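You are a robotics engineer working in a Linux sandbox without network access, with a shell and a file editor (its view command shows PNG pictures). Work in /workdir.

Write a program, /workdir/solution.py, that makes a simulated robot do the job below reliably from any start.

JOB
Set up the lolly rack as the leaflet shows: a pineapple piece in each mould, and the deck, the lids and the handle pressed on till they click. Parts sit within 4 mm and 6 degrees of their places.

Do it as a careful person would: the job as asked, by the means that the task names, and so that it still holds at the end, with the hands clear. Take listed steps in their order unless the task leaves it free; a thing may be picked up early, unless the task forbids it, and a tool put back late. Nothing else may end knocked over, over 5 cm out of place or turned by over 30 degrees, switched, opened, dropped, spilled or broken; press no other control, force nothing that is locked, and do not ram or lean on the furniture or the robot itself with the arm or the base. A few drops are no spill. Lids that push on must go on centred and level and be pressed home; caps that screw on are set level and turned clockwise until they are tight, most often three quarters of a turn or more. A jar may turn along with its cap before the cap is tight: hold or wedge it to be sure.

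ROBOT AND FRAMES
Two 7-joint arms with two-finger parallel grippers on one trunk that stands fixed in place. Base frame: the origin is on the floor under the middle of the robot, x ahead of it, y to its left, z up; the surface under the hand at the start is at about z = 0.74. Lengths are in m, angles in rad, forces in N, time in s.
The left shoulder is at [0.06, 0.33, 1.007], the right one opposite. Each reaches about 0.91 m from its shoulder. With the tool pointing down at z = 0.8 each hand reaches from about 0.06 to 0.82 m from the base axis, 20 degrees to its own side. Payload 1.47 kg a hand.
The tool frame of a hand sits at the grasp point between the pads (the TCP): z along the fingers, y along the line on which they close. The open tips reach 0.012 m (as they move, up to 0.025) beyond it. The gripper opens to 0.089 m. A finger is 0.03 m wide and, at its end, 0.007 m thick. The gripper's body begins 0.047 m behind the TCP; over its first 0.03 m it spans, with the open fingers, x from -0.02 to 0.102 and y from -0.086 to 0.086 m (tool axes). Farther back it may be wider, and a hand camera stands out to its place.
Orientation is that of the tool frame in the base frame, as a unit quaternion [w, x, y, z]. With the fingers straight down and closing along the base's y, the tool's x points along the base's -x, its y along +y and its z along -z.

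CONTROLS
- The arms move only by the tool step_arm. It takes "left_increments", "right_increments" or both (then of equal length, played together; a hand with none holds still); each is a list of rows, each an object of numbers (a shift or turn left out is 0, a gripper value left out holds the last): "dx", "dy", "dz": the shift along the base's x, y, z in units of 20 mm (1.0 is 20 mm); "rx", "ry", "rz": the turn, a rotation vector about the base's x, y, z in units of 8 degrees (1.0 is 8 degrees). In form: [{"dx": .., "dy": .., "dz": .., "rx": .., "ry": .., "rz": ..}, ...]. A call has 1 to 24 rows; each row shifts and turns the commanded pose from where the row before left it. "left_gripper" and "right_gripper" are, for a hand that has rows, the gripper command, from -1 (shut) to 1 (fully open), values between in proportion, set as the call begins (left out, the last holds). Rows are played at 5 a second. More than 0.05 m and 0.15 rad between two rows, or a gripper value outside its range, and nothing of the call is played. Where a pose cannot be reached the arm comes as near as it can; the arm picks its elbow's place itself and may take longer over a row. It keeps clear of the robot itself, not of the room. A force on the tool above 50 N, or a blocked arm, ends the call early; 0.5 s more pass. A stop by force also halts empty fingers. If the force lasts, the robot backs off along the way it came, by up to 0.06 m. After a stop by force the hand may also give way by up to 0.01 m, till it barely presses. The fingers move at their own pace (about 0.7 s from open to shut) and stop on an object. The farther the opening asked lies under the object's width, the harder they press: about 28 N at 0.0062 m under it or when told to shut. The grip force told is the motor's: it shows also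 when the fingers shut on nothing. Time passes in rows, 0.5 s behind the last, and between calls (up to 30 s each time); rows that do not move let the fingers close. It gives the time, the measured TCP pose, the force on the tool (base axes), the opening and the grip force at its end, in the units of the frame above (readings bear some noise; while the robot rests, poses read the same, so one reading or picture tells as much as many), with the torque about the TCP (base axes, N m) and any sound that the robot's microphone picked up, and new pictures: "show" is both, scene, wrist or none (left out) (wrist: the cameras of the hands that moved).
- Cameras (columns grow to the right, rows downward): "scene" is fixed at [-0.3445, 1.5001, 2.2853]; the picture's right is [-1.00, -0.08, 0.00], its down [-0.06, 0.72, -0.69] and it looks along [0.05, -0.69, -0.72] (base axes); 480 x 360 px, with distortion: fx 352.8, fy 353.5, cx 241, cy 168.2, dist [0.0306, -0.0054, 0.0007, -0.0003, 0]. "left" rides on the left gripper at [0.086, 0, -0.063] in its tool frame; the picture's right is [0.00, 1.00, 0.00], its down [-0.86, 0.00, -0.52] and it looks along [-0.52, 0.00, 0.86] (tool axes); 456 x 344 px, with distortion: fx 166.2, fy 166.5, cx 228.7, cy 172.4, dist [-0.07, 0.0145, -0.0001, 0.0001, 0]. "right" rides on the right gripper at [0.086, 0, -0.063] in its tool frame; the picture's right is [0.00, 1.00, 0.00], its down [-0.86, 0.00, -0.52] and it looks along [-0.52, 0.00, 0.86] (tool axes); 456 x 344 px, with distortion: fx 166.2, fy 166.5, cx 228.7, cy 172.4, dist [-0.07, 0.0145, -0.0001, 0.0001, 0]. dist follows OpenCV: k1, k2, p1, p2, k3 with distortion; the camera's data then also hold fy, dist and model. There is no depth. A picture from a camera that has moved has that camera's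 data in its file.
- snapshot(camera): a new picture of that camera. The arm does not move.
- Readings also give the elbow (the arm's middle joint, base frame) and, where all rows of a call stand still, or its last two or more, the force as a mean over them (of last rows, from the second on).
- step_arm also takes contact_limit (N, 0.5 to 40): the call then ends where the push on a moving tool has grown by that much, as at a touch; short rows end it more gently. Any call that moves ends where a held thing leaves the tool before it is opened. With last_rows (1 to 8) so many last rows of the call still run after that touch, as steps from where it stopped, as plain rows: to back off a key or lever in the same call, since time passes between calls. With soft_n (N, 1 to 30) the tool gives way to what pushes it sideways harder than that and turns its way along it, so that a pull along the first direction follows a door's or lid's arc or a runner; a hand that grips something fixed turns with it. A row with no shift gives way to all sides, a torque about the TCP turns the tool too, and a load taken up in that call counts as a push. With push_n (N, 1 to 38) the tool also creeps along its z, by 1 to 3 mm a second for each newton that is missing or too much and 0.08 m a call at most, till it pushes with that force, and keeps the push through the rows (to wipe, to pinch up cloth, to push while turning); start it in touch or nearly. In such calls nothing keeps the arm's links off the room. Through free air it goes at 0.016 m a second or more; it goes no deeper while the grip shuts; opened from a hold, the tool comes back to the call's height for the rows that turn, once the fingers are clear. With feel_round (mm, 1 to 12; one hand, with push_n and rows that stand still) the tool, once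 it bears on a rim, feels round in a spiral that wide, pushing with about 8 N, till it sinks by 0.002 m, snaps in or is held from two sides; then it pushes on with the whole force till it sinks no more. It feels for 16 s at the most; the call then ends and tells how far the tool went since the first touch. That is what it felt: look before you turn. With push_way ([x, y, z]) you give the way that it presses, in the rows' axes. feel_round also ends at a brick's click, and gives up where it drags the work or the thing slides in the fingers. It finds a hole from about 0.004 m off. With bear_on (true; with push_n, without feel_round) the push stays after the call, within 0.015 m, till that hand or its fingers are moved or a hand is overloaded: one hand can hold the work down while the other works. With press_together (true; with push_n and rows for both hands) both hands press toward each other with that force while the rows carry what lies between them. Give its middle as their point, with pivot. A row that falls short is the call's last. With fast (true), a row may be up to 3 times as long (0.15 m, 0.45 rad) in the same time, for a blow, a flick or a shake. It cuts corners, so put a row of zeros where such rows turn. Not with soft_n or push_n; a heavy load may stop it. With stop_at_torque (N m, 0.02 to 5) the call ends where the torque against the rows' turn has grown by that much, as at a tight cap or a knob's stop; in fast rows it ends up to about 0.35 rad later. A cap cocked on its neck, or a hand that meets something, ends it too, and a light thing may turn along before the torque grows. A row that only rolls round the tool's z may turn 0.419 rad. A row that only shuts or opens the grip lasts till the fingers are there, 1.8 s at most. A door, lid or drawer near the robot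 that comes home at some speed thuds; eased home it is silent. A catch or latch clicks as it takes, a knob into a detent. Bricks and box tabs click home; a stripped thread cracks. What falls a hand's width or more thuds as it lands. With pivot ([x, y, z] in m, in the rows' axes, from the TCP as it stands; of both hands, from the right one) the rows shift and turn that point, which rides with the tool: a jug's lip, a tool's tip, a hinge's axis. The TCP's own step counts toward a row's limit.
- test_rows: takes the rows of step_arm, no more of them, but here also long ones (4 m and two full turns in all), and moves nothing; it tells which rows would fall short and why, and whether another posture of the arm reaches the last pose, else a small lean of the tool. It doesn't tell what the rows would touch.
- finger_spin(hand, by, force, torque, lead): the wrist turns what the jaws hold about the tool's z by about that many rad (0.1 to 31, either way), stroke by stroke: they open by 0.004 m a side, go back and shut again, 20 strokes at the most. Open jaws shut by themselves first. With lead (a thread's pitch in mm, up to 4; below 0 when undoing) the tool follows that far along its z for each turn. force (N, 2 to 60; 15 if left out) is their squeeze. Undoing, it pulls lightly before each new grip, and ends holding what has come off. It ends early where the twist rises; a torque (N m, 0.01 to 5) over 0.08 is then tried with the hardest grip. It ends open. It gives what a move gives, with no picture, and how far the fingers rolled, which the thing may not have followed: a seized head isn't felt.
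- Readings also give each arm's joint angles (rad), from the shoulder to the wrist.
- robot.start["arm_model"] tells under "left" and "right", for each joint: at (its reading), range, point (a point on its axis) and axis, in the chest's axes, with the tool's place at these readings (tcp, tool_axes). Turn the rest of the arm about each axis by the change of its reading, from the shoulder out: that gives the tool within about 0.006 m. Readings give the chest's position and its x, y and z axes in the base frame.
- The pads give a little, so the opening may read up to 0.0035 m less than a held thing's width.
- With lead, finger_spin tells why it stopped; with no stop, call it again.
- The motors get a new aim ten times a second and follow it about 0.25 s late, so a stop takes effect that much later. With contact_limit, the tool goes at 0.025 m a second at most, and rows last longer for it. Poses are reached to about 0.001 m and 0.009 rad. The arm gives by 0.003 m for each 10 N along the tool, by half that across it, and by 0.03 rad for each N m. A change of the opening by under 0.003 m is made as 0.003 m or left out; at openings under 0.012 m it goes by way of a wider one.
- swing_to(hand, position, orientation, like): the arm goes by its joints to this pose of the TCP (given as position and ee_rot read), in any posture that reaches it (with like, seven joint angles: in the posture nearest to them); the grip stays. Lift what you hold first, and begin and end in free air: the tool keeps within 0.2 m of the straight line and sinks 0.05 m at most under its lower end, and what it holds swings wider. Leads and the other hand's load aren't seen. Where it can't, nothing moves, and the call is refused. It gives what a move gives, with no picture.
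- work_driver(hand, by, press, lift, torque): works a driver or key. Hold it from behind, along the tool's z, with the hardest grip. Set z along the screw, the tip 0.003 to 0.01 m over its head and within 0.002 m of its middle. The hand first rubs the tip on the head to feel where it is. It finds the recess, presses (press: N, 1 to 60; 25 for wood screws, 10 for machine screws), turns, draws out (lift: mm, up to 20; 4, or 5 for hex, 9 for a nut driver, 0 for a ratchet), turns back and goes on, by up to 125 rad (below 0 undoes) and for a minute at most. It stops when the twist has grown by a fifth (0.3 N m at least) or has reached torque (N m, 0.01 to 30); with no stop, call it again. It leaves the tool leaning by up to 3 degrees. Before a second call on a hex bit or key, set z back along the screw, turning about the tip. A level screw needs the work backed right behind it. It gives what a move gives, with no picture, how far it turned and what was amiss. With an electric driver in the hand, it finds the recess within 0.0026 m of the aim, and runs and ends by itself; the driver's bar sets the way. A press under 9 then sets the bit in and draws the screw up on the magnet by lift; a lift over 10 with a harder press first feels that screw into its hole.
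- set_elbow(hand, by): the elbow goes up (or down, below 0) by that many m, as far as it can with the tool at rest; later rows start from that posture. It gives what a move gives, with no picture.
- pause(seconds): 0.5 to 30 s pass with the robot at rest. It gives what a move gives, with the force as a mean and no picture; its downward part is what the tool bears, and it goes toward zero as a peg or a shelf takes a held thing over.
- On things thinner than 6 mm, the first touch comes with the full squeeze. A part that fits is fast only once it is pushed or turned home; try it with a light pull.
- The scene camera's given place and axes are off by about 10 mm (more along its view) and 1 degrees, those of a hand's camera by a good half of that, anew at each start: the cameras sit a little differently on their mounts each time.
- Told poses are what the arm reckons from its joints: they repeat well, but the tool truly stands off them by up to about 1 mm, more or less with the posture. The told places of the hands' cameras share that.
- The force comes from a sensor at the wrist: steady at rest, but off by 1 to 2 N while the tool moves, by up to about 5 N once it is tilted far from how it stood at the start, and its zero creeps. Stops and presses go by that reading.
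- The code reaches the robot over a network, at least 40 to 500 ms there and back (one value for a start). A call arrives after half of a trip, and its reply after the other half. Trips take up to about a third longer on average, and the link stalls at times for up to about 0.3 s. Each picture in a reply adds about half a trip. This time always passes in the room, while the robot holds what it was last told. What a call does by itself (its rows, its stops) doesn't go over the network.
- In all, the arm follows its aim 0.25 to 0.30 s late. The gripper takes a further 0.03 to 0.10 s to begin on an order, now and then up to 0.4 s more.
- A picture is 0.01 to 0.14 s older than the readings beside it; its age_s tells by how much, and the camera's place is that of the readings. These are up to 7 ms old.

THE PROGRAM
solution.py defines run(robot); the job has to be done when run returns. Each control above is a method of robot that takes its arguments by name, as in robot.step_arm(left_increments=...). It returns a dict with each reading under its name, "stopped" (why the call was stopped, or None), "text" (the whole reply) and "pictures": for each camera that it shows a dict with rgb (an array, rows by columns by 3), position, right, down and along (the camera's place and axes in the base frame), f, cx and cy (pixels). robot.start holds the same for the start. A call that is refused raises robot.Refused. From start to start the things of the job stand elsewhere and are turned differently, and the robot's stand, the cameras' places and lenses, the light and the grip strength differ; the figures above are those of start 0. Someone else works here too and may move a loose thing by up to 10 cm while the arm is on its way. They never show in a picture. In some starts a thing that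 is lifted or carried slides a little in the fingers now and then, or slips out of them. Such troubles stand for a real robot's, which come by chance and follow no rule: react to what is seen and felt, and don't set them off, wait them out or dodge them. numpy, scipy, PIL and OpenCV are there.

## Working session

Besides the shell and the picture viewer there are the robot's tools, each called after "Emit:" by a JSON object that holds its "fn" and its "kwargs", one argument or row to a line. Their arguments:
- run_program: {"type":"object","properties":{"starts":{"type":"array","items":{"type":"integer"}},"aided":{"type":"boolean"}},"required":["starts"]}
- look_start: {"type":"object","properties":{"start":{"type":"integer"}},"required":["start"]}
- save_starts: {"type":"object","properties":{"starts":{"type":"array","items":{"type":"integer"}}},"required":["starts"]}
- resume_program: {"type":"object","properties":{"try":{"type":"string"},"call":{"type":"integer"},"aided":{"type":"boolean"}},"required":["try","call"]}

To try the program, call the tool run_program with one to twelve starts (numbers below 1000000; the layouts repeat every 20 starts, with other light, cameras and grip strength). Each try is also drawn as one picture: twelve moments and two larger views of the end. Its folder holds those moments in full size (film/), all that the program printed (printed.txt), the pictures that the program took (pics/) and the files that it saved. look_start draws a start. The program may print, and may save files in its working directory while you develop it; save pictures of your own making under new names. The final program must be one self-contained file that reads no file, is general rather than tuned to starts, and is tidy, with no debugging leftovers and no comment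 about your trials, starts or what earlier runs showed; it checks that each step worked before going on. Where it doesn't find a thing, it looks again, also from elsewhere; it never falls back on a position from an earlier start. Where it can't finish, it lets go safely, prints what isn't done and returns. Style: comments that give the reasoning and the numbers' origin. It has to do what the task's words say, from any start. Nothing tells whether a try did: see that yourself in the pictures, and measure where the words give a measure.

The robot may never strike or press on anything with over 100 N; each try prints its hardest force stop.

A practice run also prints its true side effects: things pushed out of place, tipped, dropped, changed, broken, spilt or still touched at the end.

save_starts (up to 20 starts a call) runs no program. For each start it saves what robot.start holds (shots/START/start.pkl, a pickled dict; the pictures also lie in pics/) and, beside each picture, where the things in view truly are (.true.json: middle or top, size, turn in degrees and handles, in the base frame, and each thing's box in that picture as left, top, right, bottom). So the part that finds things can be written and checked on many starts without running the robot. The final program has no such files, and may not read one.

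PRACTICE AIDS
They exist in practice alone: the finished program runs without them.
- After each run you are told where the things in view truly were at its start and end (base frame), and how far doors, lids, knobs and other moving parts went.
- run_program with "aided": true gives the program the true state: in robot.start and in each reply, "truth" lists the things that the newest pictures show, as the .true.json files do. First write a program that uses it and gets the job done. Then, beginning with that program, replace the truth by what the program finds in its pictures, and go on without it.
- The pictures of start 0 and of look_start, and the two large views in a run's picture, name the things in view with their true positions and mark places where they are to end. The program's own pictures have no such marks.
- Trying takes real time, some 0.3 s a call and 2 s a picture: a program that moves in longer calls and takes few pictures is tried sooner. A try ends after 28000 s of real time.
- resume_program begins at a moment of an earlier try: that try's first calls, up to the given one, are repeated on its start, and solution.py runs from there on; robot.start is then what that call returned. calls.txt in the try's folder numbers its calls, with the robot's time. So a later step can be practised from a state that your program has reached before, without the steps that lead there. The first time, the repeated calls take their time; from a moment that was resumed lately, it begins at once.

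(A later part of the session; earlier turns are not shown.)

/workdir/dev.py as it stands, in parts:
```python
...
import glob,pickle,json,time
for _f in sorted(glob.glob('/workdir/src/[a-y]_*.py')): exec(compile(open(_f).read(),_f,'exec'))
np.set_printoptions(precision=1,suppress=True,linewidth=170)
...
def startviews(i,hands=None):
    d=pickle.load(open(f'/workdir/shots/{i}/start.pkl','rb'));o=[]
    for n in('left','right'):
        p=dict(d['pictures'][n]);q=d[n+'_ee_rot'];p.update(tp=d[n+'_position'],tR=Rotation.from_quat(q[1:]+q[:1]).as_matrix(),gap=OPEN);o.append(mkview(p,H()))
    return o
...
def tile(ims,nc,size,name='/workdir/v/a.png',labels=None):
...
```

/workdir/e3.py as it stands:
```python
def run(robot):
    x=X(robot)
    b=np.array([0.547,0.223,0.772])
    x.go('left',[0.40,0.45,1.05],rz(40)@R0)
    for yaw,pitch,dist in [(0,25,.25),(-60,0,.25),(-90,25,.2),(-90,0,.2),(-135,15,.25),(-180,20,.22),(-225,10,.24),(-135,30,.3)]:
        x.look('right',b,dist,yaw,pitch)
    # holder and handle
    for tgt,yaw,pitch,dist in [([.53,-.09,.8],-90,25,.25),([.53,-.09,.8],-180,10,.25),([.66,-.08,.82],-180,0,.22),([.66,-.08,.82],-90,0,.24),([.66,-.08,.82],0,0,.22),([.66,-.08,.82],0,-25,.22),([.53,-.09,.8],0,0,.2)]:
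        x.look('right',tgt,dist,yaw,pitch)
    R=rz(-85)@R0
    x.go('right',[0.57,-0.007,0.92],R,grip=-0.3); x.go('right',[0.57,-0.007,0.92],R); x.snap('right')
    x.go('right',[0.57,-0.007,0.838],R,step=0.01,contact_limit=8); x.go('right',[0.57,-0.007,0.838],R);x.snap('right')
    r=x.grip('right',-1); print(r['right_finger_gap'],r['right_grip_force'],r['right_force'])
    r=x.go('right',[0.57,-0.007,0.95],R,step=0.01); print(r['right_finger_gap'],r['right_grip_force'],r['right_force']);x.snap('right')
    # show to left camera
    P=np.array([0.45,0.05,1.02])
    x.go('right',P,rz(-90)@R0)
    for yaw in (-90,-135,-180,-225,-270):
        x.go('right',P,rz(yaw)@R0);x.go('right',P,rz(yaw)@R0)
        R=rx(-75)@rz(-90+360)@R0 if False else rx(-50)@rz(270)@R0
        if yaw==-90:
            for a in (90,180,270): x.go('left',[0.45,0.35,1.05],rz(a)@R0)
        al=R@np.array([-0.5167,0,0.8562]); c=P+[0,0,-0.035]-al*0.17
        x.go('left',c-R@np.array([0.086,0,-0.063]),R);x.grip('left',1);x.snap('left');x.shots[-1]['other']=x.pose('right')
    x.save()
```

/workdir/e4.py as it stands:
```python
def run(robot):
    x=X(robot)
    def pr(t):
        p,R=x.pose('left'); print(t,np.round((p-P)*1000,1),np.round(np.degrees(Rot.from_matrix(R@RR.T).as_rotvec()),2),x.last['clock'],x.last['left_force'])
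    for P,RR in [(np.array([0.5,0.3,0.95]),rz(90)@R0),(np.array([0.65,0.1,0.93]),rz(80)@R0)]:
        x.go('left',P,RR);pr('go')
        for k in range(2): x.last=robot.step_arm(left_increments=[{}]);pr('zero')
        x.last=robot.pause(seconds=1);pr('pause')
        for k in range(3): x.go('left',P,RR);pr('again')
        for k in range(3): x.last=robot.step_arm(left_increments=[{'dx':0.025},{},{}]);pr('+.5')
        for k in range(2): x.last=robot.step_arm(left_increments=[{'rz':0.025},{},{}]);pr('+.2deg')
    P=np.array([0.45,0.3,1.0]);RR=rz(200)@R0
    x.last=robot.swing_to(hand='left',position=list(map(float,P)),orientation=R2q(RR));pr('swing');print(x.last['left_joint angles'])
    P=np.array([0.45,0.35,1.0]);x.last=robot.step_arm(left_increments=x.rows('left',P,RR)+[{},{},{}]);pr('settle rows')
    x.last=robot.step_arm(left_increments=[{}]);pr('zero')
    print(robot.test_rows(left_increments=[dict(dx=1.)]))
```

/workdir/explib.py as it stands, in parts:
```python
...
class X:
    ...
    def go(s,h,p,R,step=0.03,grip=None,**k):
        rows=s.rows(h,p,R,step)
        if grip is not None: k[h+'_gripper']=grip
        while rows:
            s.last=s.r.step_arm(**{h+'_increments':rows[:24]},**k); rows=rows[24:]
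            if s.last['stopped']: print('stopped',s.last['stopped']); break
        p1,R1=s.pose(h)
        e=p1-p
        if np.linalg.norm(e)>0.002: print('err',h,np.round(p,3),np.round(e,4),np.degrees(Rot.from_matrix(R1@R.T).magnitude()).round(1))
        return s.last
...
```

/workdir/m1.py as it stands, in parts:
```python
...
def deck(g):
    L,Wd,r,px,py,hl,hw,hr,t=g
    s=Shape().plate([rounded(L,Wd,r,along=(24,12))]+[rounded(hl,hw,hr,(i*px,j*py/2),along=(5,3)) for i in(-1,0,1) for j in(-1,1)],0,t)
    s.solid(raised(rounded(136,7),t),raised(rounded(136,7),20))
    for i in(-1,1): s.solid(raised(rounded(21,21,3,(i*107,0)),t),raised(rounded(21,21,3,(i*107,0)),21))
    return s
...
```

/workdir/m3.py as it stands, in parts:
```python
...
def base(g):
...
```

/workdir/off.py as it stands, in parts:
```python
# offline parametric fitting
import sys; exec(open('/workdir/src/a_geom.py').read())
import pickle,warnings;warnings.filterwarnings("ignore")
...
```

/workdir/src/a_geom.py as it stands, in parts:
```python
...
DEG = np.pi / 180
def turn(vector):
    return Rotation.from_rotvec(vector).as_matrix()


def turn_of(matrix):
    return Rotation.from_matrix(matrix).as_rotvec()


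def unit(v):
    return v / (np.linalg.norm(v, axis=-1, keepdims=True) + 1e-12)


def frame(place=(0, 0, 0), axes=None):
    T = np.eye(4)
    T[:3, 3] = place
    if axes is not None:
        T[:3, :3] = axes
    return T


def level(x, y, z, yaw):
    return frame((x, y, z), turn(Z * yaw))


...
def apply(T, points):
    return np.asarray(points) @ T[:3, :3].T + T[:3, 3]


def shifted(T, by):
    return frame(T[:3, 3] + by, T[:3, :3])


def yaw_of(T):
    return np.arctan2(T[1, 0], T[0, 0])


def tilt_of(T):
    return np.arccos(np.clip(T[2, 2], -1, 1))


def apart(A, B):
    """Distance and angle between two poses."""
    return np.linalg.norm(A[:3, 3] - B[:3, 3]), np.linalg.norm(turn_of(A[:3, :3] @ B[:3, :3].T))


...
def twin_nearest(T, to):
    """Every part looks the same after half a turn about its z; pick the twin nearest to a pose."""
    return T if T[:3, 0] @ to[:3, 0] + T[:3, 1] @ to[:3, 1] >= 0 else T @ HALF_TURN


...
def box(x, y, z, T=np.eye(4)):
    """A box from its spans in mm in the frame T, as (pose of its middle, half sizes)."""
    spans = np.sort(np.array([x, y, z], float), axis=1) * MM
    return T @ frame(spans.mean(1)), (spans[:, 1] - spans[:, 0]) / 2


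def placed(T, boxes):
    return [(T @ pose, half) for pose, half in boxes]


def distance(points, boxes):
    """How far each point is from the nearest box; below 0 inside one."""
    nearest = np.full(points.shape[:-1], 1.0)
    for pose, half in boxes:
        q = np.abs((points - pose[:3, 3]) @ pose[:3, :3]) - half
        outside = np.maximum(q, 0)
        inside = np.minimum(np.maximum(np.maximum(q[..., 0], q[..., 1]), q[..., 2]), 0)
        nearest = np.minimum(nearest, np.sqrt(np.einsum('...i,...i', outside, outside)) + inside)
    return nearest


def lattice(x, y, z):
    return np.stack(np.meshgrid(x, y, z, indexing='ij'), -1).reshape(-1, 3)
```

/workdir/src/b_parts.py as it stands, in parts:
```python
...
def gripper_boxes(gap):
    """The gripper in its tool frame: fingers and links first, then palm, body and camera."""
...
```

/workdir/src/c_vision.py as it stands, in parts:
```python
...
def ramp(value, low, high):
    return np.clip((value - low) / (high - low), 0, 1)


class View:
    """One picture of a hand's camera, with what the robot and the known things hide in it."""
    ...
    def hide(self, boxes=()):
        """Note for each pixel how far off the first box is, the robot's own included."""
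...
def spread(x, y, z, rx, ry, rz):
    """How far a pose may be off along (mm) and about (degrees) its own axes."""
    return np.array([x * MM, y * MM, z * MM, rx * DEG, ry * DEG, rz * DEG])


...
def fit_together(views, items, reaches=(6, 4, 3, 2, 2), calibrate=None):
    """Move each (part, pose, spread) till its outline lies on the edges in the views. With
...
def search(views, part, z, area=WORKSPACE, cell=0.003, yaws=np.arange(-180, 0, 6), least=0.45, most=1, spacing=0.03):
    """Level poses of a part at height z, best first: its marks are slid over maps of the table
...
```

View /workdir/v/a.png

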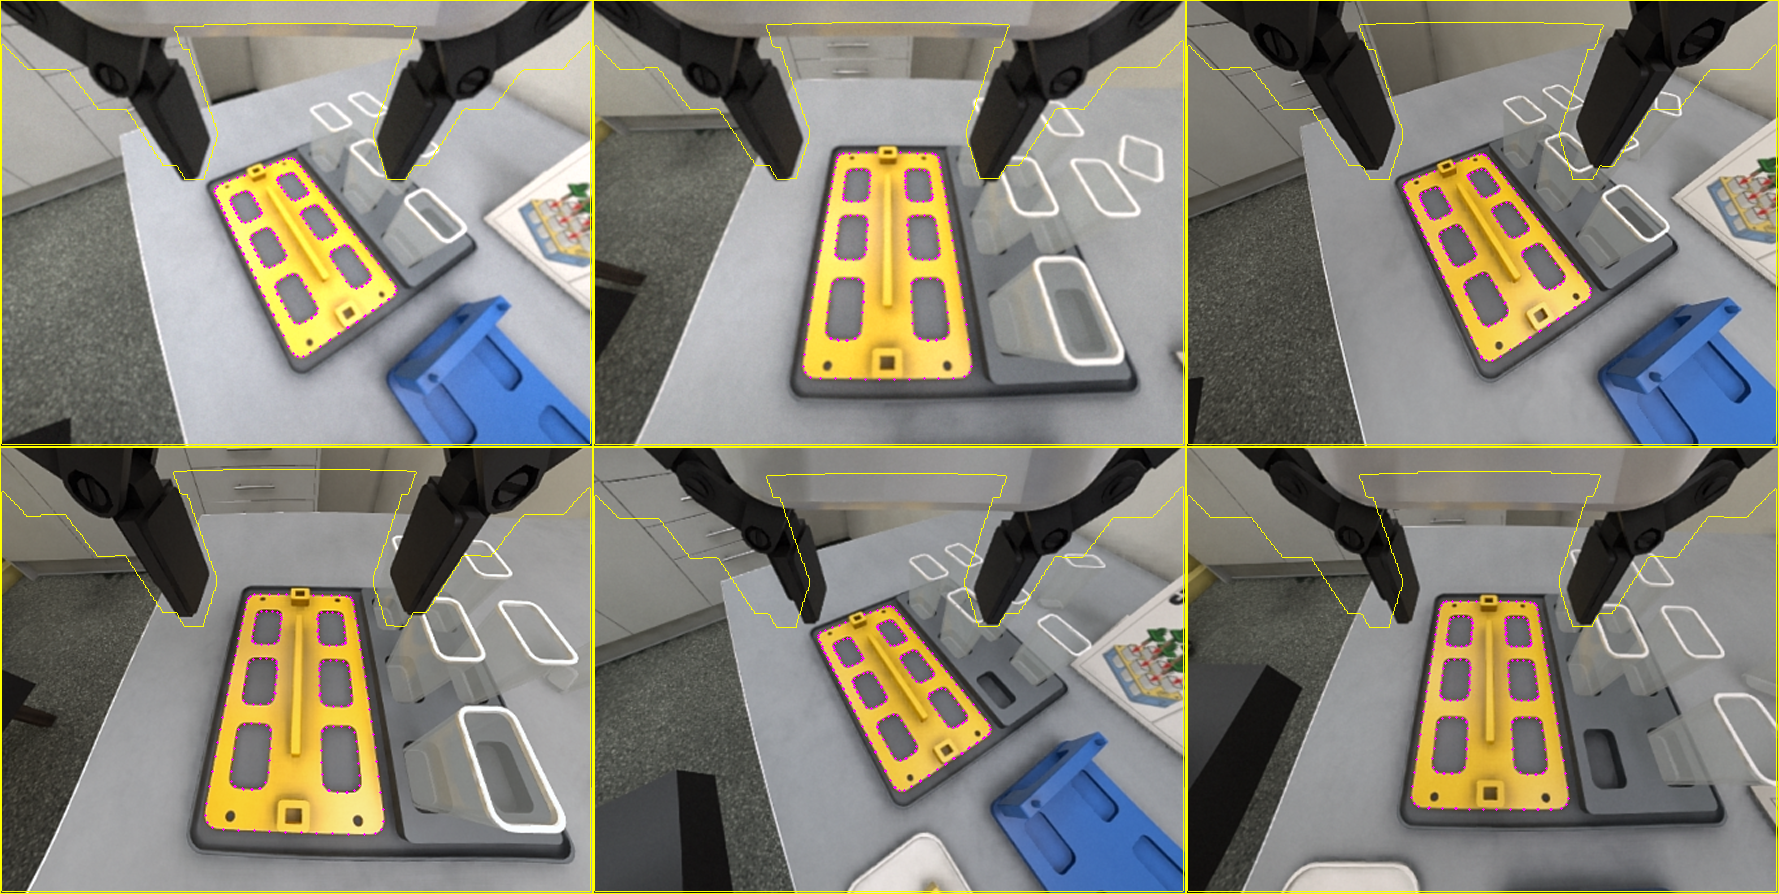

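```bash
cd /workdir && python - <<'E'
s=open('src/a_geom.py').read()
old=s[s.index("def distance(points, boxes):"):s.index("def lattice")]
new=old+'''def clearance(poses, boxes, obstacles, enough=0.03):
    """For each pose of a body made of boxes, the gap to the nearest obstacle, up to `enough` and
    below 0 where they overlap. Two boxes are apart if one of 15 axes separates them."""
    middles = np.asarray(poses)[:, None] @ np.array([pose for pose, _ in boxes])
    halves = np.array([half for _, half in boxes])
    least = np.full(len(middles), enough)
    for pose, half in obstacles:
        offset = (middles[..., :3, 3] - pose[:3, 3]) @ pose[:3, :3]
        rough = np.linalg.norm(np.maximum(np.abs(offset) - half, 0), axis=-1) - np.linalg.norm(halves, axis=1)
        n, k = np.nonzero(rough < least[:, None])
        if len(n):
            own = middles[n, k, :3, :3].swapaxes(1, 2) @ pose[:3, :3]
            axes = np.hstack([np.broadcast_to(np.eye(3), own.shape), own] + [np.cross(own, e) for e in (X, Y, Z)])
            length = np.linalg.norm(axes, axis=-1)
            gap = (np.abs(axes @ offset[n, k, :, None]) - np.abs(axes @ own.swapaxes(1, 2)) @ halves[k, :, None])
            gap = (gap[..., 0] - np.abs(axes) @ half - 1e-6) / (length + 1e-9)
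            np.minimum.at(least, n, gap.max(1))
    return least


'''
s=s.replace(old,new)
open('src/a_geom.py','w').write(s)
E
cat > src/d_arm.py <<'E'


# ------------------------------------------------------------------------------------------------
# Moving
# ------------------------------------------------------------------------------------------------

class Trouble(Exception):
    """A step did not go as planned; the caller looks again and starts it anew."""


class Arm:
    """The joints of one arm, to judge which poses it reaches with ease."""

    def __init__(self, model, chest):
        self.at, self.range = np.array(model['at']), np.array(model['range'])
        self.points, self.axes = apply(chest, model['point']), unit(np.array(model['axis']) @ chest[:3, :3].T)
        self.tool = chest @ frame(model['tcp'], np.array(model['tool_axes']).T)
        self.shoulder = self.points[1]
        # Elbow up and wrist straight: the posture that the arm keeps to when it has the choice.
        self.easy = self.at * (1, 0, 0, 1, 0, 1, 0)
        self.easy_place = self.forward(self.easy[None])[0][0, :3, 3]

    def forward(self, angles):
        """The tool's poses, and each joint's axis and a point on it."""
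        T, axes, points = np.tile(np.eye(4), (len(angles), 1, 1)), [], []
        for axis, point, by in zip(self.axes, self.points, (angles - self.at).T):
            axes.append(T[:, :3, :3] @ axis)
            points.append(T[:, :3, :3] @ point + T[:, :3, 3])
            joint = np.tile(np.eye(4), (len(angles), 1, 1))
            joint[:, :3, :3] = turn(by[:, None] * axis)
            joint[:, :3, 3] = point - joint[:, :3, :3] @ point
            T = T @ joint
        return T @ self.tool, np.stack(axes, 1), np.stack(points, 1)

    def solve(self, poses):
        """Joint angles for the poses, and the strain of each: 0 is easy, 1 or more is out of reach."""
        poses = np.asarray(poses)
        out, ahead = poses[:, :3, 3] - 0.2 * poses[:, :3, 2] - self.shoulder, self.easy_place - self.shoulder
        easy = np.tile(self.easy, (len(poses), 1))
        easy[:, 0] += self.axes[0, 2] * (np.arctan2(out[:, 1], out[:, 0]) - np.arctan2(ahead[1], ahead[0]))
        q = easy.copy()
        for k in range(16):
            # Six joints bring the tool's place and z axis there; the seventh then gives the twist.
            T, axes, points = self.forward(q)
            miss = np.c_[poses[:, :3, 3] - T[:, :3, 3], 0.3 * (poses[:, :3, 2] - T[:, :3, 2])]
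            slope = np.concatenate([np.cross(axes, T[:, None, :3, 3] - points),
                                    0.3 * np.cross(axes, T[:, None, :3, 2])], -1)[:, :6]
            ease = 0.002 * (k < 10) * np.array([0, 0, 1, 0, 0.3, 0])
            pull = (slope @ miss[..., None])[..., 0] + ease * (easy - q)[:, :6]
            step = np.linalg.solve(slope @ slope.swapaxes(1, 2) + np.diag(ease + 0.0006), pull[..., None])[..., 0]
            q[:, :6] = np.clip(q[:, :6] + np.clip(step, -0.4, 0.4), *self.range[:6].T * 0.95)
        q[:, 6] = np.arctan2((np.cross(T[:, :3, 0], poses[:, :3, 0]) * axes[:, 6]).sum(1),
                             (T[:, :3, 0] * poses[:, :3, 0]).sum(1))
        stretch = np.linalg.norm(points[:, 5] - self.shoulder, axis=1)      # 0.649 with a straight arm
        strain = np.max([ramp(stretch, 0.56, 0.636), ramp(-stretch, -0.3, -0.22), ramp(np.abs(q[:, 6]), 2.2, 2.9),
                         ramp(np.abs(q[:, 4]), 1.4, 2.4), ramp(np.linalg.norm(miss, axis=1), 0.002, 0.004)], 0)
        return q, strain


def between(A, B, step=0.035, extra_twist=0.0):
    """Poses from A to B in rows of at most `step` and 0.13 rad. The tool's z swings the short way;
    a whole extra turn about it lets the wrist go round the other way."""
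    swing = unit(np.cross(A[:3, 2], B[:3, 2])) * np.arccos(np.clip(A[:3, 2] @ B[:3, 2], -1, 1))
    twist = turn_of((turn(swing) @ A[:3, :3]).T @ B[:3, :3])[2] + extra_twist
    shift = B[:3, 3] - A[:3, 3]
    n = int(max(np.linalg.norm(shift) / step, np.hypot(np.linalg.norm(swing), twist) / 0.13)) + 1
    return [frame(A[:3, 3] + s * shift, turn(s * swing) @ A[:3, :3] @ turn(s * twist * Z))
            for s in np.arange(1, n + 1) / n]


def rows_through(poses):
    """step_arm's rows, in its units of 20 mm and 8 degrees, from the first pose through the rest."""
    steps = [np.r_[(B[:3, 3] - A[:3, 3]) / 0.02, turn_of(B[:3, :3] @ A[:3, :3].T) / (8 * DEG)]
             for A, B in zip(poses, poses[1:])]
    return [dict(zip(('dx', 'dy', 'dz', 'rx', 'ry', 'rz'), map(float, step))) for step in steps]


DOWN = np.diag([-1.0, 1.0, -1.0])
TABLE_BOX = box((0, 2000), (-1500, 1500), (-100, 0), frame(Z * TABLE))
CAMERA = np.array([0.086, 0, -0.063])


class Hand:
    def __init__(self, robot, name):
        self.robot, self.name, self.other = robot, name, None
        start = robot.start
        self.arm = Arm(start['arm_model'][name], frame(start['chest position'], np.array(start['chest axes']).T))
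        self.mount_fix = np.eye(4)
        self.load, self.grasp = None, None          # the part held, and its pose in the tool's frame
        self.read(start)
        self.aim = self.pose

    def read(self, reply):
        w, x, y, z = reply[self.name + '_ee_rot']
        self.pose = frame(reply[self.name + '_position'], Rotation.from_quat([x, y, z, w]).as_matrix())
        self.gap, self.force = reply[self.name + '_finger_gap'], np.array(reply[self.name + '_force'])
        self.joints = np.array(reply[self.name + '_joint angles'])

    def heard(self, reply):
        self.read(reply)
        self.other.read(reply)
        self.text = reply['text']
        # Rows add to the commanded pose, which a stop or a shortfall puts where the tool is.
        way, angle = apart(self.aim, self.pose)
        if reply['stopped'] or way > 0.0025 or angle > 1.5 * DEG:
            self.aim = self.pose
        return reply['stopped']

    def boxes(self, gap=None):
        held = placed(self.grasp, self.load.boxes) if self.load else []
        return gripper_boxes(self.gap if gap is None else gap) + held

    def play(self, poses, **options):
        """Go through the poses; gives the reason if the robot stopped before the end."""
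        for k in range(0, len(poses), 24):
            rows, self.aim = rows_through([self.aim] + poses[k:k + 24]), poses[k:k + 24][-1]
            stopped = self.heard(self.robot.step_arm(**{self.name + '_increments': rows}, **options))
            if stopped:
                return stopped
        return None

    def follow(self, poses, **options):
        """Go through the poses, with two still rows to settle, and make sure of the arrival."""
        stopped = self.play(poses + poses[-1:] * 2, **options)
        for _ in range(2):
            way, angle = apart(self.pose, poses[-1])
            if stopped or way > 0.03 or way < 0.0015 and angle < 0.8 * DEG:
                break
            self.aim = self.pose
            stopped = self.play(between(self.aim, poses[-1], 0.005) + poses[-1:] * 2, **options)
        way, angle = apart(self.pose, poses[-1])
        if stopped or way > 0.004 or angle > 2.5 * DEG:
            raise Trouble(f'the {self.name} hand did not get there: {stopped or "out of reach"}')

    def straight(self, target, step=0.012, **options):
        self.follow(between(self.aim, target, step), **options)

    def open_to(self, gap):
        """The command runs in proportion from -1 (shut) to 1 (open)."""
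        self.play([self.aim], **{self.name + '_gripper': float(np.clip(2 * gap / OPEN - 1, -1, 1))})

    def reaches(self, poses):
        """Ask the robot whether it could go through these poses from where it is."""
        picks = np.unique(np.linspace(0, len(poses) - 1, 24).round().astype(int))
        try:
            reply = self.robot.test_rows(**{self.name + '_increments': rows_through([self.aim] + [poses[k] for k in picks])})
        except self.robot.Refused:
            return False
        return 'short' not in reply['text']

    def routes(self, target):
        """Ways to the target, the shorter first: straight, or up and perhaps back, across and down."""
        def over(T, height, back):
            towards = unit((self.arm.shoulder - T[:3, 3]) * (1, 1, 0))
            return shifted(T, Z * max(height - T[2, 3], 0) + back * towards)
        low = min(self.aim[2, 3], target[2, 3])
        for height, back in [(0, 0), (max(low + 0.05, 0.93), 0), (0.98, 0.05), (1.04, 0.1), (1.12, 0.17)]:
            first, last = over(self.aim, height, back), over(target, height, back)
            up = between(self.aim, first) + [first] if height else []
            down = [last] + between(last, target, 0.025) if height else []
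            for extra in (0, 2 * np.pi, -2 * np.pi):
                yield up + between(first, last, extra_twist=extra) + down

    def route(self, target, obstacles, then=()):
        """A way to the target that is free and in reach, also for the poses that are to follow."""
        obstacles = list(obstacles) + [TABLE_BOX] + placed(self.other.pose, self.other.boxes())
        wanted = min(0.02, clearance([self.aim, target], self.boxes(), obstacles).min() - 0.002)
        for poses in self.routes(target):
            if len(poses) > 110 or clearance(poses, self.boxes(), obstacles).min() < wanted:
                continue
            twist = np.unwrap(np.r_[self.joints[6], self.arm.solve(poses)[0][:, 6]])
            if np.abs(twist[1:]).max() < 3.3 and abs(twist[-1]) < np.pi and self.reaches(poses + list(then)):
                return poses
        return None

    def travel(self, target, obstacles):
        poses = self.route(target, obstacles)
        if poses is None:
            raise Trouble(f'the {self.name} hand finds no free way')
        self.follow(poses)

    def view(self):
        picture = self.robot.snapshot(camera=self.name)['pictures'][self.name]
        robot = placed(self.pose, gripper_boxes(self.gap)) + placed(self.other.pose, gripper_boxes(self.other.gap))
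        return View(picture, self, robot)
E
cat > t3.py <<'E'
from dev import *
d=pickle.load(open('shots/0/start.pkl','rb'))
class R: start=d
L=Hand(R,'left');Rt=Hand(R,'right')
np.set_printoptions(precision=2)
for h in (L,Rt):
    t0=time.time();print(h.arm.solve([h.pose]),h.joints,time.time()-t0)
P=[frame((x,y,.83),turn(Z*90*DEG)@DOWN) for x,y in[(.5,.2),(.7,.0),(.7,-.04),(.74,.63),(.36,.2),(.3,.3)]]
print(L.arm.solve(P))
P=[frame((.9,.62,.82),turn(Z*20*DEG)@turn(-Y*t*DEG)@turn(Z*180*DEG)@DOWN) for t in(30,40,50,60,70)]
print(L.arm.solve(P))
t0=time.time();L.arm.solve(P*400);print(time.time()-t0)
t0=time.time();print(clearance(P*400,gripper_boxes(.04),[TABLE_BOX]+placed(level(.9,.62,.825,0),MOULD.boxes)*10)[:5]*1000);print(time.time()-t0)
E
python t3.py
```

```text
(array([[ 0.26, -0.44,  0.  ,  2.09, -0.  ,  1.49, -2.88]]), array([0.98])) [ 1.05 -0.56 -0.57  2.08 -0.29  1.54 -2.58] 0.003372669219970703
(array([[ 0.72, -0.14,  0.  ,  1.9 , -0.  ,  1.39, -2.43]]), array([0.32])) [ 0.64 -0.15  0.07  1.9   0.01  1.39 -2.44] 0.0032312870025634766
(array([[ 0.29,  0.17, -0.  ,  2.26, -0.  ,  0.71, -1.28],
       [ 0.48,  1.22, -0.  ,  0.52, -0.  ,  1.4 , -1.1 ],
       [ 0.52,  1.28, -0.  ,  0.41,  0.  ,  1.42, -1.05],
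       [-0.42,  1.23, -0.  ,  0.51,  0.  ,  1.37, -1.99],
       [ 0.41, -0.23,  0.  ,  2.73, -0.  ,  0.64, -1.16],
       [ 0.12, -0.6 ,  0.  ,  3.  , -0.  ,  0.73, -1.45]]), array([0. , 1. , 1. , 1. , 0.5, 1. ]))
(array([[-0.33,  1.31, -0.01,  0.55, -0.  ,  0.73,  0.02],
       [-0.33,  1.34, -0.01,  0.6 , -0.01,  0.46,  0.03],
       [-0.33,  1.53, -0.02,  0.4 , -0.02,  0.34,  0.04],
       [-0.33,  1.59, -0.03,  0.41, -0.03,  0.1 ,  0.07],
       [-0.32,  1.66, -0.11,  0.4 ,  0.01, -0.14,  0.1 ]]), array([1., 1., 1., 1., 1.]))
0.06992173194885254
[-4.27 -4.27 -4.27 -4.27 -4.27]
0.1249849796295166
```

```bash
cd /workdir && sed -i 's/ramp(-stretch, -0.3, -0.22)/ramp(-stretch, -0.26, -0.15)/' src/d_arm.py && cat > src/e_scene.py <<'E'


# ------------------------------------------------------------------------------------------------
# Keeping track of the things on the table
# ------------------------------------------------------------------------------------------------

class Thing:
    def __init__(self, part, pose):
        self.part, self.pose = part, pose

    @property
    def boxes(self):
        return placed(self.pose, self.part.boxes)


# Loose parts stand up to 105 mm tall, so above this slab the hand is safe before they are known.
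CLUTTER = box((100, 1200), (-800, 1000), (0, 110), frame(Z * TABLE))


def viewing_axes():
    leans = [np.zeros(3)] + [axis * angle * DEG for axis in (X, -X, Y, -Y) for angle in (18, 36, 54)]
    return np.array([turn(Z * yaw * DEG) @ DOWN @ turn(lean) for yaw in range(0, 360, 15) for lean in leans])


VIEWING_AXES = viewing_axes()
# Lines of sight in the tool's axes that pass clear of the fingers and of the picture's rim.
SIGHT_LINES = unit(np.array([(-0.3, 0, 1), (0, 0, 1), (-0.1, 0.35, 1), (-0.1, -0.35, 1)]))


class Scene:
    def __init__(self, robot):
        self.robot, self.things = robot, []
        self.left, self.right = Hand(robot, 'left'), Hand(robot, 'right')
        self.left.other, self.right.other = self.right, self.left

    def add(self, part, pose):
        self.things.append(Thing(part, pose))
        return self.things[-1]

    def all(self, part):
        return [thing for thing in self.things if thing.part is part]

    def obstacles(self, *but):
        return [b for thing in self.things if thing not in but for b in thing.boxes]

    def screens(self, *but):
        """What blocks a camera's sight; one can see through the moulds."""
        return self.obstacles(*but, *self.all(MOULD))

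    def park(self, hand):
        side = np.sign(hand.arm.shoulder[1])
        rest = frame((0.33, 0.5 * side, 1.08), turn(Z * side * 90 * DEG) @ DOWN)
        if apart(hand.pose, rest)[0] > 0.02:
            hand.travel(rest, self.obstacles() + [CLUTTER])

    def look(self, hand, point, earlier=(), near=0.2, but=(), steep=62, turned=0.0):
        """A view of a point from about `near` away and `steep` degrees above, from another side than
        the earlier views. With `turned`, the hand should also be turned otherwise than it was then."""
        axes, lines, ranges = (a.ravel() for a in np.indices((len(VIEWING_AXES), len(SIGHT_LINES), 3)))
        axes, ranges = VIEWING_AXES[axes], near * np.array([1, 1.25, 1.6])[ranges]
        sight = (axes @ SIGHT_LINES[lines, :, None])[..., 0]
        eyes = point - sight * ranges[:, None]
        poses = np.tile(np.eye(4), (len(axes), 1, 1))
        poses[:, :3, :3], poses[:, :3, 3] = axes, eyes - axes @ CAMERA

        def turned_from(T):
            return np.arccos(np.clip(((axes * T[:3, :3]).sum((1, 2)) - 1) / 2, -1, 1))
        cost = 0.35 * turned_from(hand.pose) + 2 * (ranges / near - 1) + 0.15 * (lines > 0)
        cost += ((np.arcsin(-sight[:, 2]) / DEG - steep) / 25) ** 2 + 0.4 * (1 + axes[:, 2, 2])
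        for view in earlier:
            angle = np.arccos(np.clip(sight @ unit(point - view.pose[:3, 3]), -1, 1))
            cost += 2.5 * ramp(-angle, -45 * DEG, 0) + turned * ramp(-turned_from(view.tool), -90 * DEG, 0)
        cost[poses[:, 2, 3] < TABLE + 0.14] = np.inf
        order = np.argsort(cost)[:1500]
        poses, eyes, cost = poses[order], eyes[order], cost[order]
        strain = hand.arm.solve(poses)[1]
        obstacles = self.obstacles() + [CLUTTER]
        cost += strain + 99 * (strain > 0.9) + 99 * (clearance(poses, hand.boxes(), obstacles) < 0.02)
        sight = point + np.linspace(0.15, 1, 18)[:, None, None] * (eyes - point)
        cost += 3 * (distance(sight, self.screens(*but)) < 0.003).any(0)
        for k in np.argsort(cost)[:12]:
            way = hand.route(poses[k], obstacles) if cost[k] < 99 else None
            if way:
                hand.follow(way)
                return hand.view().hide(self.screens(*but))
        raise Trouble(f'the {hand.name} camera cannot be brought to look at {point.round(2)}')

    def inspect(self, hand, point, count, **options):
        views = []
        while len(views) < count:
            views.append(self.look(hand, point, views, **options))
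        return views
E
cat > src/y_dev.py <<'E'


# ---- development only ----
import pickle as _pk, time as _time
_LOG = {'views': [], 'notes': []}
_view = Hand.view
def _logged_view(self):
    v = _view(self)
    _LOG['views'].append(v)
    v.tag = _LOG.get('tag'); v.gap = self.gap; v.grasp = self.grasp; v.number = len(_LOG['views']) - 1
    return v
Hand.view = _logged_view
_init = View.__init__
def _keep(self, picture, hand, robot_boxes):
    _init(self, picture, hand, robot_boxes); self.picture = {k: picture[k] for k in picture}
View.__init__ = _keep
def pp(T): return '(%.1f %.1f %.1f y%.1f t%.1f)' % (*(T[:3, 3] * 1000), yaw_of(T) / DEG, tilt_of(T) / DEG)
def p6(T): return str(np.r_[T[:3, 3] * 1000, turn_of(T[:3, :3]) / DEG].round(1).tolist())
_lines = []
def log(*a):
    _lines.append('[%d] ' % len(_LOG['views']) + ' '.join(str(x) for x in a))
def dump():
    _pk.dump([dict(v.picture, hand=v.hand.name, tp=v.tool[:3, 3], tR=v.tool[:3, :3], gap=v.gap, fix=v.hand.mount_fix, robot=v.robot_boxes, grasp=v.grasp, tag=v.tag) for v in _LOG['views']], open('shots.pkl', 'wb'))
    _pk.dump(_LOG['notes'], open('notes.pkl', 'wb'))
    open('log.txt', 'w').write('\n'.join(_lines) + '\n')
E
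sed -i 's#src/\[a-y\]_\*.py#src/[a-x]_*.py#' dev.py
cat > x1.py <<'E'

def run(robot):
    try:
        work(robot)
    except Exception:
        import traceback; log(traceback.format_exc()); print(traceback.format_exc())
    dump()

def survey(robot):
    s = Scene(robot); L, R = s.left, s.right
    V = [View(robot.start['pictures'][h.name], h, placed(L.pose, L.boxes()) + placed(R.pose, R.boxes())).hide() for h in (L, R)]
    s.leaflet = s.add(LEAFLET, search(V, LEAFLET, TABLE, cell=.006, yaws=np.arange(-120, -59, 4), least=.2)[0])
    for v in V: v.hide(s.screens())
    s.deck = s.add(DECK, search(V[:1], DECK, TABLE + .004, cell=.005)[0])
    s.base = s.add(BASE, search(V[:1], BASE, TABLE, cell=.005)[0])
    s.holder = s.add(HOLDER, search(V[1:], HOLDER, TABLE, cell=.005, yaws=np.arange(-180, 180, 6), least=.3)[0])
    s.park(R)
    V = s.inspect(L, s.deck.pose[:3, 3], 4, near=0.22, but=[s.deck, s.base], turned=2)
    V += s.inspect(L, s.base.pose[:3, 3] + .02 * Z, 3, near=0.2, but=[s.deck, s.base], turned=2)
    for reaches in ((14, 10, 6, 4), (3, 2, 2)):
        f = fit_together(V, [(DECK, s.deck.pose, RESTING), (BASE, s.base.pose, RESTING)], reaches, calibrate=L)
        s.deck.pose, s.base.pose = f[0].pose, f[1].pose
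        for v in V: v.hide(s.screens(s.deck, s.base))
    log('cal', p6(L.mount_fix), [(pp(x.pose), round(x.support, 2), x.count) for x in f])
    return s

def work(robot):
    t0 = _time.time()
    s = survey(robot); L = s.left
    log('time', _time.time() - t0, _time.process_time())
    g = frame((0, 0, .005 + .025), DOWN)
    T = twin_nearest(s.deck.pose @ g, frame(axes=turn(Z * 90 * DEG) @ DOWN))
    L.open_to(0.035)
    L.travel(shifted(T, Z * .09), s.obstacles())
    L.straight(shifted(T, Z * .025)); L.straight(T, contact_limit=6)
    L.open_to(0); log('gap', L.gap, L.force)
    L.load, L.grasp = DECK, inv(L.pose) @ s.deck.pose
    s.things.remove(s.deck)
    L.straight(shifted(T, Z * .13))
    log('lifted', L.gap, L.force)
    v = L.view().hide(); f = fit([v], DECK, L.pose @ L.grasp, spread(3, 1, 2, 1, 3, 1)); log('in hand', p6(L.grasp), p6(inv(L.pose) @ f.pose), f.support, f.count)
    L.grasp = inv(L.pose) @ f.pose
    seat = twin_nearest(s.base.pose @ frame(Z * DECK_SEAT), L.pose @ L.grasp) @ inv(L.grasp)
    L.travel(shifted(seat, Z * .04), s.obstacles())
    v = L.view().hide(); f = fit([v], DECK, L.pose @ L.grasp, spread(3, 1, 2, 1, 3, 1)); log('in hand', p6(inv(L.pose) @ f.pose), f.support, f.count)
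    L.straight(shifted(seat, Z * .013))
    st = L.play(between(L.aim, shifted(seat, -Z * .003), .002), contact_limit=5)
    log('touch', st, p6(inv(seat) @ L.pose), L.force, L.text)
    L.view()
    for n in (10, 20, 30, 38):
        st = L.play([L.aim] * 8, push_n=n)
        log('push', n, st, p6(inv(seat) @ L.pose), L.force, L.text)
    L.view()
    L.open_to(0.03); L.load = None
    L.straight(shifted(seat, Z * .08))
    L.open_to(OPEN)
    s.deck = s.add(DECK, s.base.pose @ frame(Z * DECK_SEAT))
    V = s.inspect(L, s.deck.pose[:3, 3], 3, but=[s.deck])
    f = fit(V, DECK, s.deck.pose, ANY); log('deck on base', p6(inv(s.base.pose) @ f.pose), f.support)
    log('time', _time.time() - t0, _time.process_time())
E
cat > build.sh <<'E'
#!/bin/bash
# build.sh            -> final solution ; build.sh dev [x.py] -> with logging (and an experiment in place of run)
cd /workdir
if [ "$1" = dev ]; then cat src/[a-y]_*.py ${2:-zdev.py} > solution.py; else cat src/[a-x]_*.py > solution.py; fi
python -m py_compile solution.py && wc -l solution.py
E
chmod +x build.sh; ./build.sh dev x1.py
```

```text
1002 solution.py
```

Emit:
{"fn": "run_program", "kwargs": {
  "starts": [0,2]
}}

```text
start 0: the program ran to its end; ended at 101 s after 59 calls; force stops 0; side effects: none; picture: runs/007_start0/film.png
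truly, at the start (base frame, m): lolly rack base middle [0.547, 0.223, 0.772], turned -88.0 degrees; tall lolly mould middle [0.637, 0.594, 0.786], turned -90.0 degrees; pineapple piece middle [0.367, 0.257, 0.752], turned -89.0 degrees; tall lolly mould middle [0.637, 0.512, 0.786], turned -90.0 degrees; pineapple piece middle [0.367, 0.195, 0.752], turned 97.0 degrees; tall lolly mould middle [0.696, 0.548, 0.782], turned 56.0 degrees; pineapple piece middle [0.368, 0.14, 0.752], turned -98.0 degrees; tall lolly mould middle [0.577, 0.594, 0.786], turned -90.0 degrees; pineapple piece middle [0.409, 0.259, 0.752], turned 98.0 degrees; tall lolly mould middle [0.577, 0.512, 0.786], turned -90.0 degrees; pineapple piece middle [0.409, 0.195, 0.752], turned -91.0 degrees; tall lolly mould middle [0.577, 0.43, 0.786], turned -90.0 degrees; pineapple piece middle [0.41, 0.139, 0.752], turned 86.0 degrees; rack deck middle [0.479, 0.512, 0.754], turned -90.0 degrees; stick lid middle [0.57, -0.007, 0.792], turned -85.0 degrees; stick lid middle [0.537, -0.146, 0.763], turned -152.0 degrees
truly, at the end (base frame, m): lolly rack base middle [0.547, 0.223, 0.772], turned -88.0 degrees; tall lolly mould middle [0.637, 0.594, 0.786], turned -90.0 degrees; pineapple piece middle [0.367, 0.257, 0.752], turned -89.0 degrees; tall lolly mould middle [0.637, 0.512, 0.786], turned -90.0 degrees; pineapple piece middle [0.367, 0.195, 0.752], turned 97.0 degrees; tall lolly mould middle [0.696, 0.548, 0.782], turned 56.0 degrees; pineapple piece middle [0.368, 0.14, 0.752], turned -98.0 degrees; tall lolly mould middle [0.577, 0.594, 0.786], turned -90.0 degrees; pineapple piece middle [0.409, 0.259, 0.752], turned 98.0 degrees; tall lolly mould middle [0.577, 0.512, 0.786],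 turned -90.0 degrees; pineapple piece middle [0.409, 0.195, 0.752], turned -91.0 degrees; tall lolly mould middle [0.577, 0.43, 0.786], turned -90.0 degrees; pineapple piece middle [0.41, 0.139, 0.752], turned 86.0 degrees; rack deck middle [0.547, 0.223, 0.806], turned -88.0 degrees; stick lid middle [0.57, -0.007, 0.792], turned -85.0 degrees; stick lid middle [0.537, -0.146, 0.763], turned -152.0 degrees

start 2: the program ran to its end; ended at 104 s after 60 calls; force stops 0; side effects: none; picture: runs/007_start2/film.png
truly, at the start (base frame, m): lolly rack base middle [0.606, 0.134, 0.772], turned -93.0 degrees; tall lolly mould middle [0.695, 0.509, 0.786], turned -92.0 degrees; pineapple piece middle [0.402, 0.199, 0.752], turned -91.0 degrees; tall lolly mould middle [0.693, 0.427, 0.786], turned -92.0 degrees; pineapple piece middle [0.401, 0.136, 0.752], turned 95.0 degrees; tall lolly mould middle [0.817, 0.438, 0.782], turned 35.0 degrees; pineapple piece middle [0.401, 0.081, 0.752], turned -100.0 degrees; tall lolly mould middle [0.635, 0.511, 0.786], turned -92.0 degrees; pineapple piece middle [0.444, 0.199, 0.752], turned 96.0 degrees; tall lolly mould middle [0.633, 0.429, 0.786], turned -92.0 degrees; pineapple piece middle [0.443, 0.135, 0.752], turned -92.0 degrees; tall lolly mould middle [0.63, 0.347, 0.786], turned -92.0 degrees; pineapple piece middle [0.443, 0.08, 0.752], turned 84.0 degrees; rack deck middle [0.535, 0.432, 0.754], turned -92.0 degrees; stick lid middle [0.62, -0.073, 0.792], turned -92.0 degrees; stick lid middle [0.617, -0.155, 0.792], turned -92.0 degrees
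truly, at the end (base frame, m): lolly rack base middle [0.607, 0.135, 0.772], turned -93.0 degrees; tall lolly mould middle [0.695, 0.509, 0.786], turned -92.0 degrees; pineapple piece middle [0.402, 0.199, 0.752], turned -91.0 degrees; tall lolly mould middle [0.693, 0.427, 0.786], turned -92.0 degrees; pineapple piece middle [0.401, 0.136, 0.752], turned 95.0 degrees; tall lolly mould middle [0.817, 0.438, 0.782], turned 35.0 degrees; pineapple piece middle [0.401, 0.081, 0.752], turned -100.0 degrees; tall lolly mould middle [0.635, 0.511, 0.786], turned -92.0 degrees; pineapple piece middle [0.444, 0.199, 0.752], turned 96.0 degrees; tall lolly mould middle [0.633, 0.429, 0.786], turned -92.0 degrees; pineapple piece middle [0.443, 0.135, 0.752], turned -92.0 degrees; tall lolly mould middle [0.63, 0.347, 0.786], turned -92.0 degrees; pineapple piece middle [0.443, 0.08, 0.752], turned 84.0 degrees; rack deck middle [0.607, 0.135, 0.806], turned -93.0 degrees; stick lid middle [0.537, -0.273, 0.792], turned -169.0 degrees; stick lid middle [0.53, -0.07, 0.792], turned -92.0 degrees
```

```bash
cd /workdir; cat runs/007_start0/log.txt | cut -c1-700 | grep -v '^right_\|^chest\|^left_joint\|^left_elbow\|^left_ee\|^left_pos\|^left_ft\|^left_fin\|^left_grip\|^left_force'; echo; grep '^\[' runs/007_start2/log.txt | cut -c1-200; grep -i 'click\|sound' runs/007_start2/log.txt
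```

```text
[7] cal [-1.1, 2.8, 1.3, 0.2, -0.2, -0.3] [('(478.8 511.4 744.4 y-89.9 t0.1)', np.float64(0.91), 1040), ('(546.5 222.3 739.5 y-87.7 t0.2)', np.float64(0.8), 451)]
[7] time 32.68599319458008 2.220451558
[7] gap 0.0081 [-0.3 -0.1  0.8]
[7] lifted 0.0081 [-0.1  0.  -0.9]
[8] in hand [-0.5, 1.1, 29.5, -180.0, 0.1, -0.5] [0.1, -0.1, 29.6, -179.9, 0.3, -0.8] 0.7692307692307693 80
[9] in hand [0.0, 0.1, 30.3, 179.9, -0.2, 0.8] 0.7019230769230769 73
[9] touch stopped in row 8 (left hand): the force on the tool changed by as much as was asked; the commanded pose now lies on the row's line, as far along as the tool got [0.5, -0.6, -3.5, 0.1, -0.0, 0.4] [-0.6 -0.2  0.5] clock: 72.9
left joints allow a turn about the tool's z of: [2.443, -4.538]
stopped in row 8 (left hand): the force on the tool changed by as much as was asked; the commanded pose now lies on the row's line, as far along as the tool got
[10] push 10 None [0.5, -0.8, -3.3, 0.2, -0.1, 0.2] [-2.8  0.8  8.8] clock: 75.8
left_mean force: [-2.76, 0.6, 7.73]
left joints allow a turn about the tool's z of: [2.443, -5.061]
[10] push 20 None [0.7, -1.0, -3.2, 0.2, -0.1, 0.2] [-9.   2.  20.2] clock: 78.2
left_mean force: [-7.75, 1.89, 18.26]
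left joints allow a turn about the tool's z of: [2.443, -5.061]
[10] push 30 None [0.7, -1.0, -3.0, 0.4, -0.1, 0.2] [-14.2   3.7  30. ] clock: 80.6
left_mean force: [-13.0, 3.15, 28.22]
left joints allow a turn about the tool's z of: [2.443, -5.061]
[10] push 38 None [0.5, -0.7, -2.1, 0.3, -0.0, 0.2] [-18.1   4.3  37.7] clock: 83.1
left_mean force: [-17.67, 4.33, 36.06]
left joints allow a turn about the tool's z of: [2.443, -5.061]
heard: snap
[14] deck on base [0.3, 0.8, 56.1, 0.1, -0.0, -0.2] 0.975
[14] time 85.27849292755127 2.889411318

[7] cal [1.3, 0.1, 10.9, 0.4, 0.4, 0.4] [('(534.9 432.0 744.3 y-91.7 t0.1)', np.float64(0.92), 1032), ('(606.3 134.6 739.4 y-92.5 t0.2)', np.float64(0.82), 345)]
[7] time 34.58920669555664 2.231647958
[7] gap 0.008 [-0.3  0.   0.1]
[7] lifted 0.008 [-0.2  0.  -0.9]
[8] in hand [-0.6, 0.2, 30.0, -179.9, 0.7, -0.3] [0.3, -0.1, 30.5, 180.0, -0.2, 0.3] 0.8640776699029126 89
[9] in hand [-0.1, -0.2, 30.6, 180.0, -0.2, 0.2] 0.7475728155339806 77
[9] touch stopped in row 9 (left hand): the force on the tool changed by as much as was asked; the commanded pose now lies on the row's line, as far along as the tool got [0.4, -0.5, -2.5, 0.1, 0.1, -
[10] push 10 None [0.5, -0.7, -2.4, 0.1, 0.1, -0.0] [-4.3  0.2  8.4] clock: 79.2
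[10] push 20 None [0.6, -0.7, -2.3, 0.1, 0.0, -0.0] [-8.4  2.  19.1] clock: 81.6
[10] push 30 None [0.7, -0.7, -2.2, 0.2, 0.1, -0.0] [-13.8   3.6  29.1] clock: 84.0
[10] push 38 None [0.5, -0.3, -1.3, 0.1, 0.0, -0.0] [-19.7   5.6  36.6] clock: 86.3
[14] deck on base [-0.3, 0.2, 55.9, -0.0, -0.1, -0.1] 0.9742710120068611
[14] time 89.00728750228882 2.878965871
```

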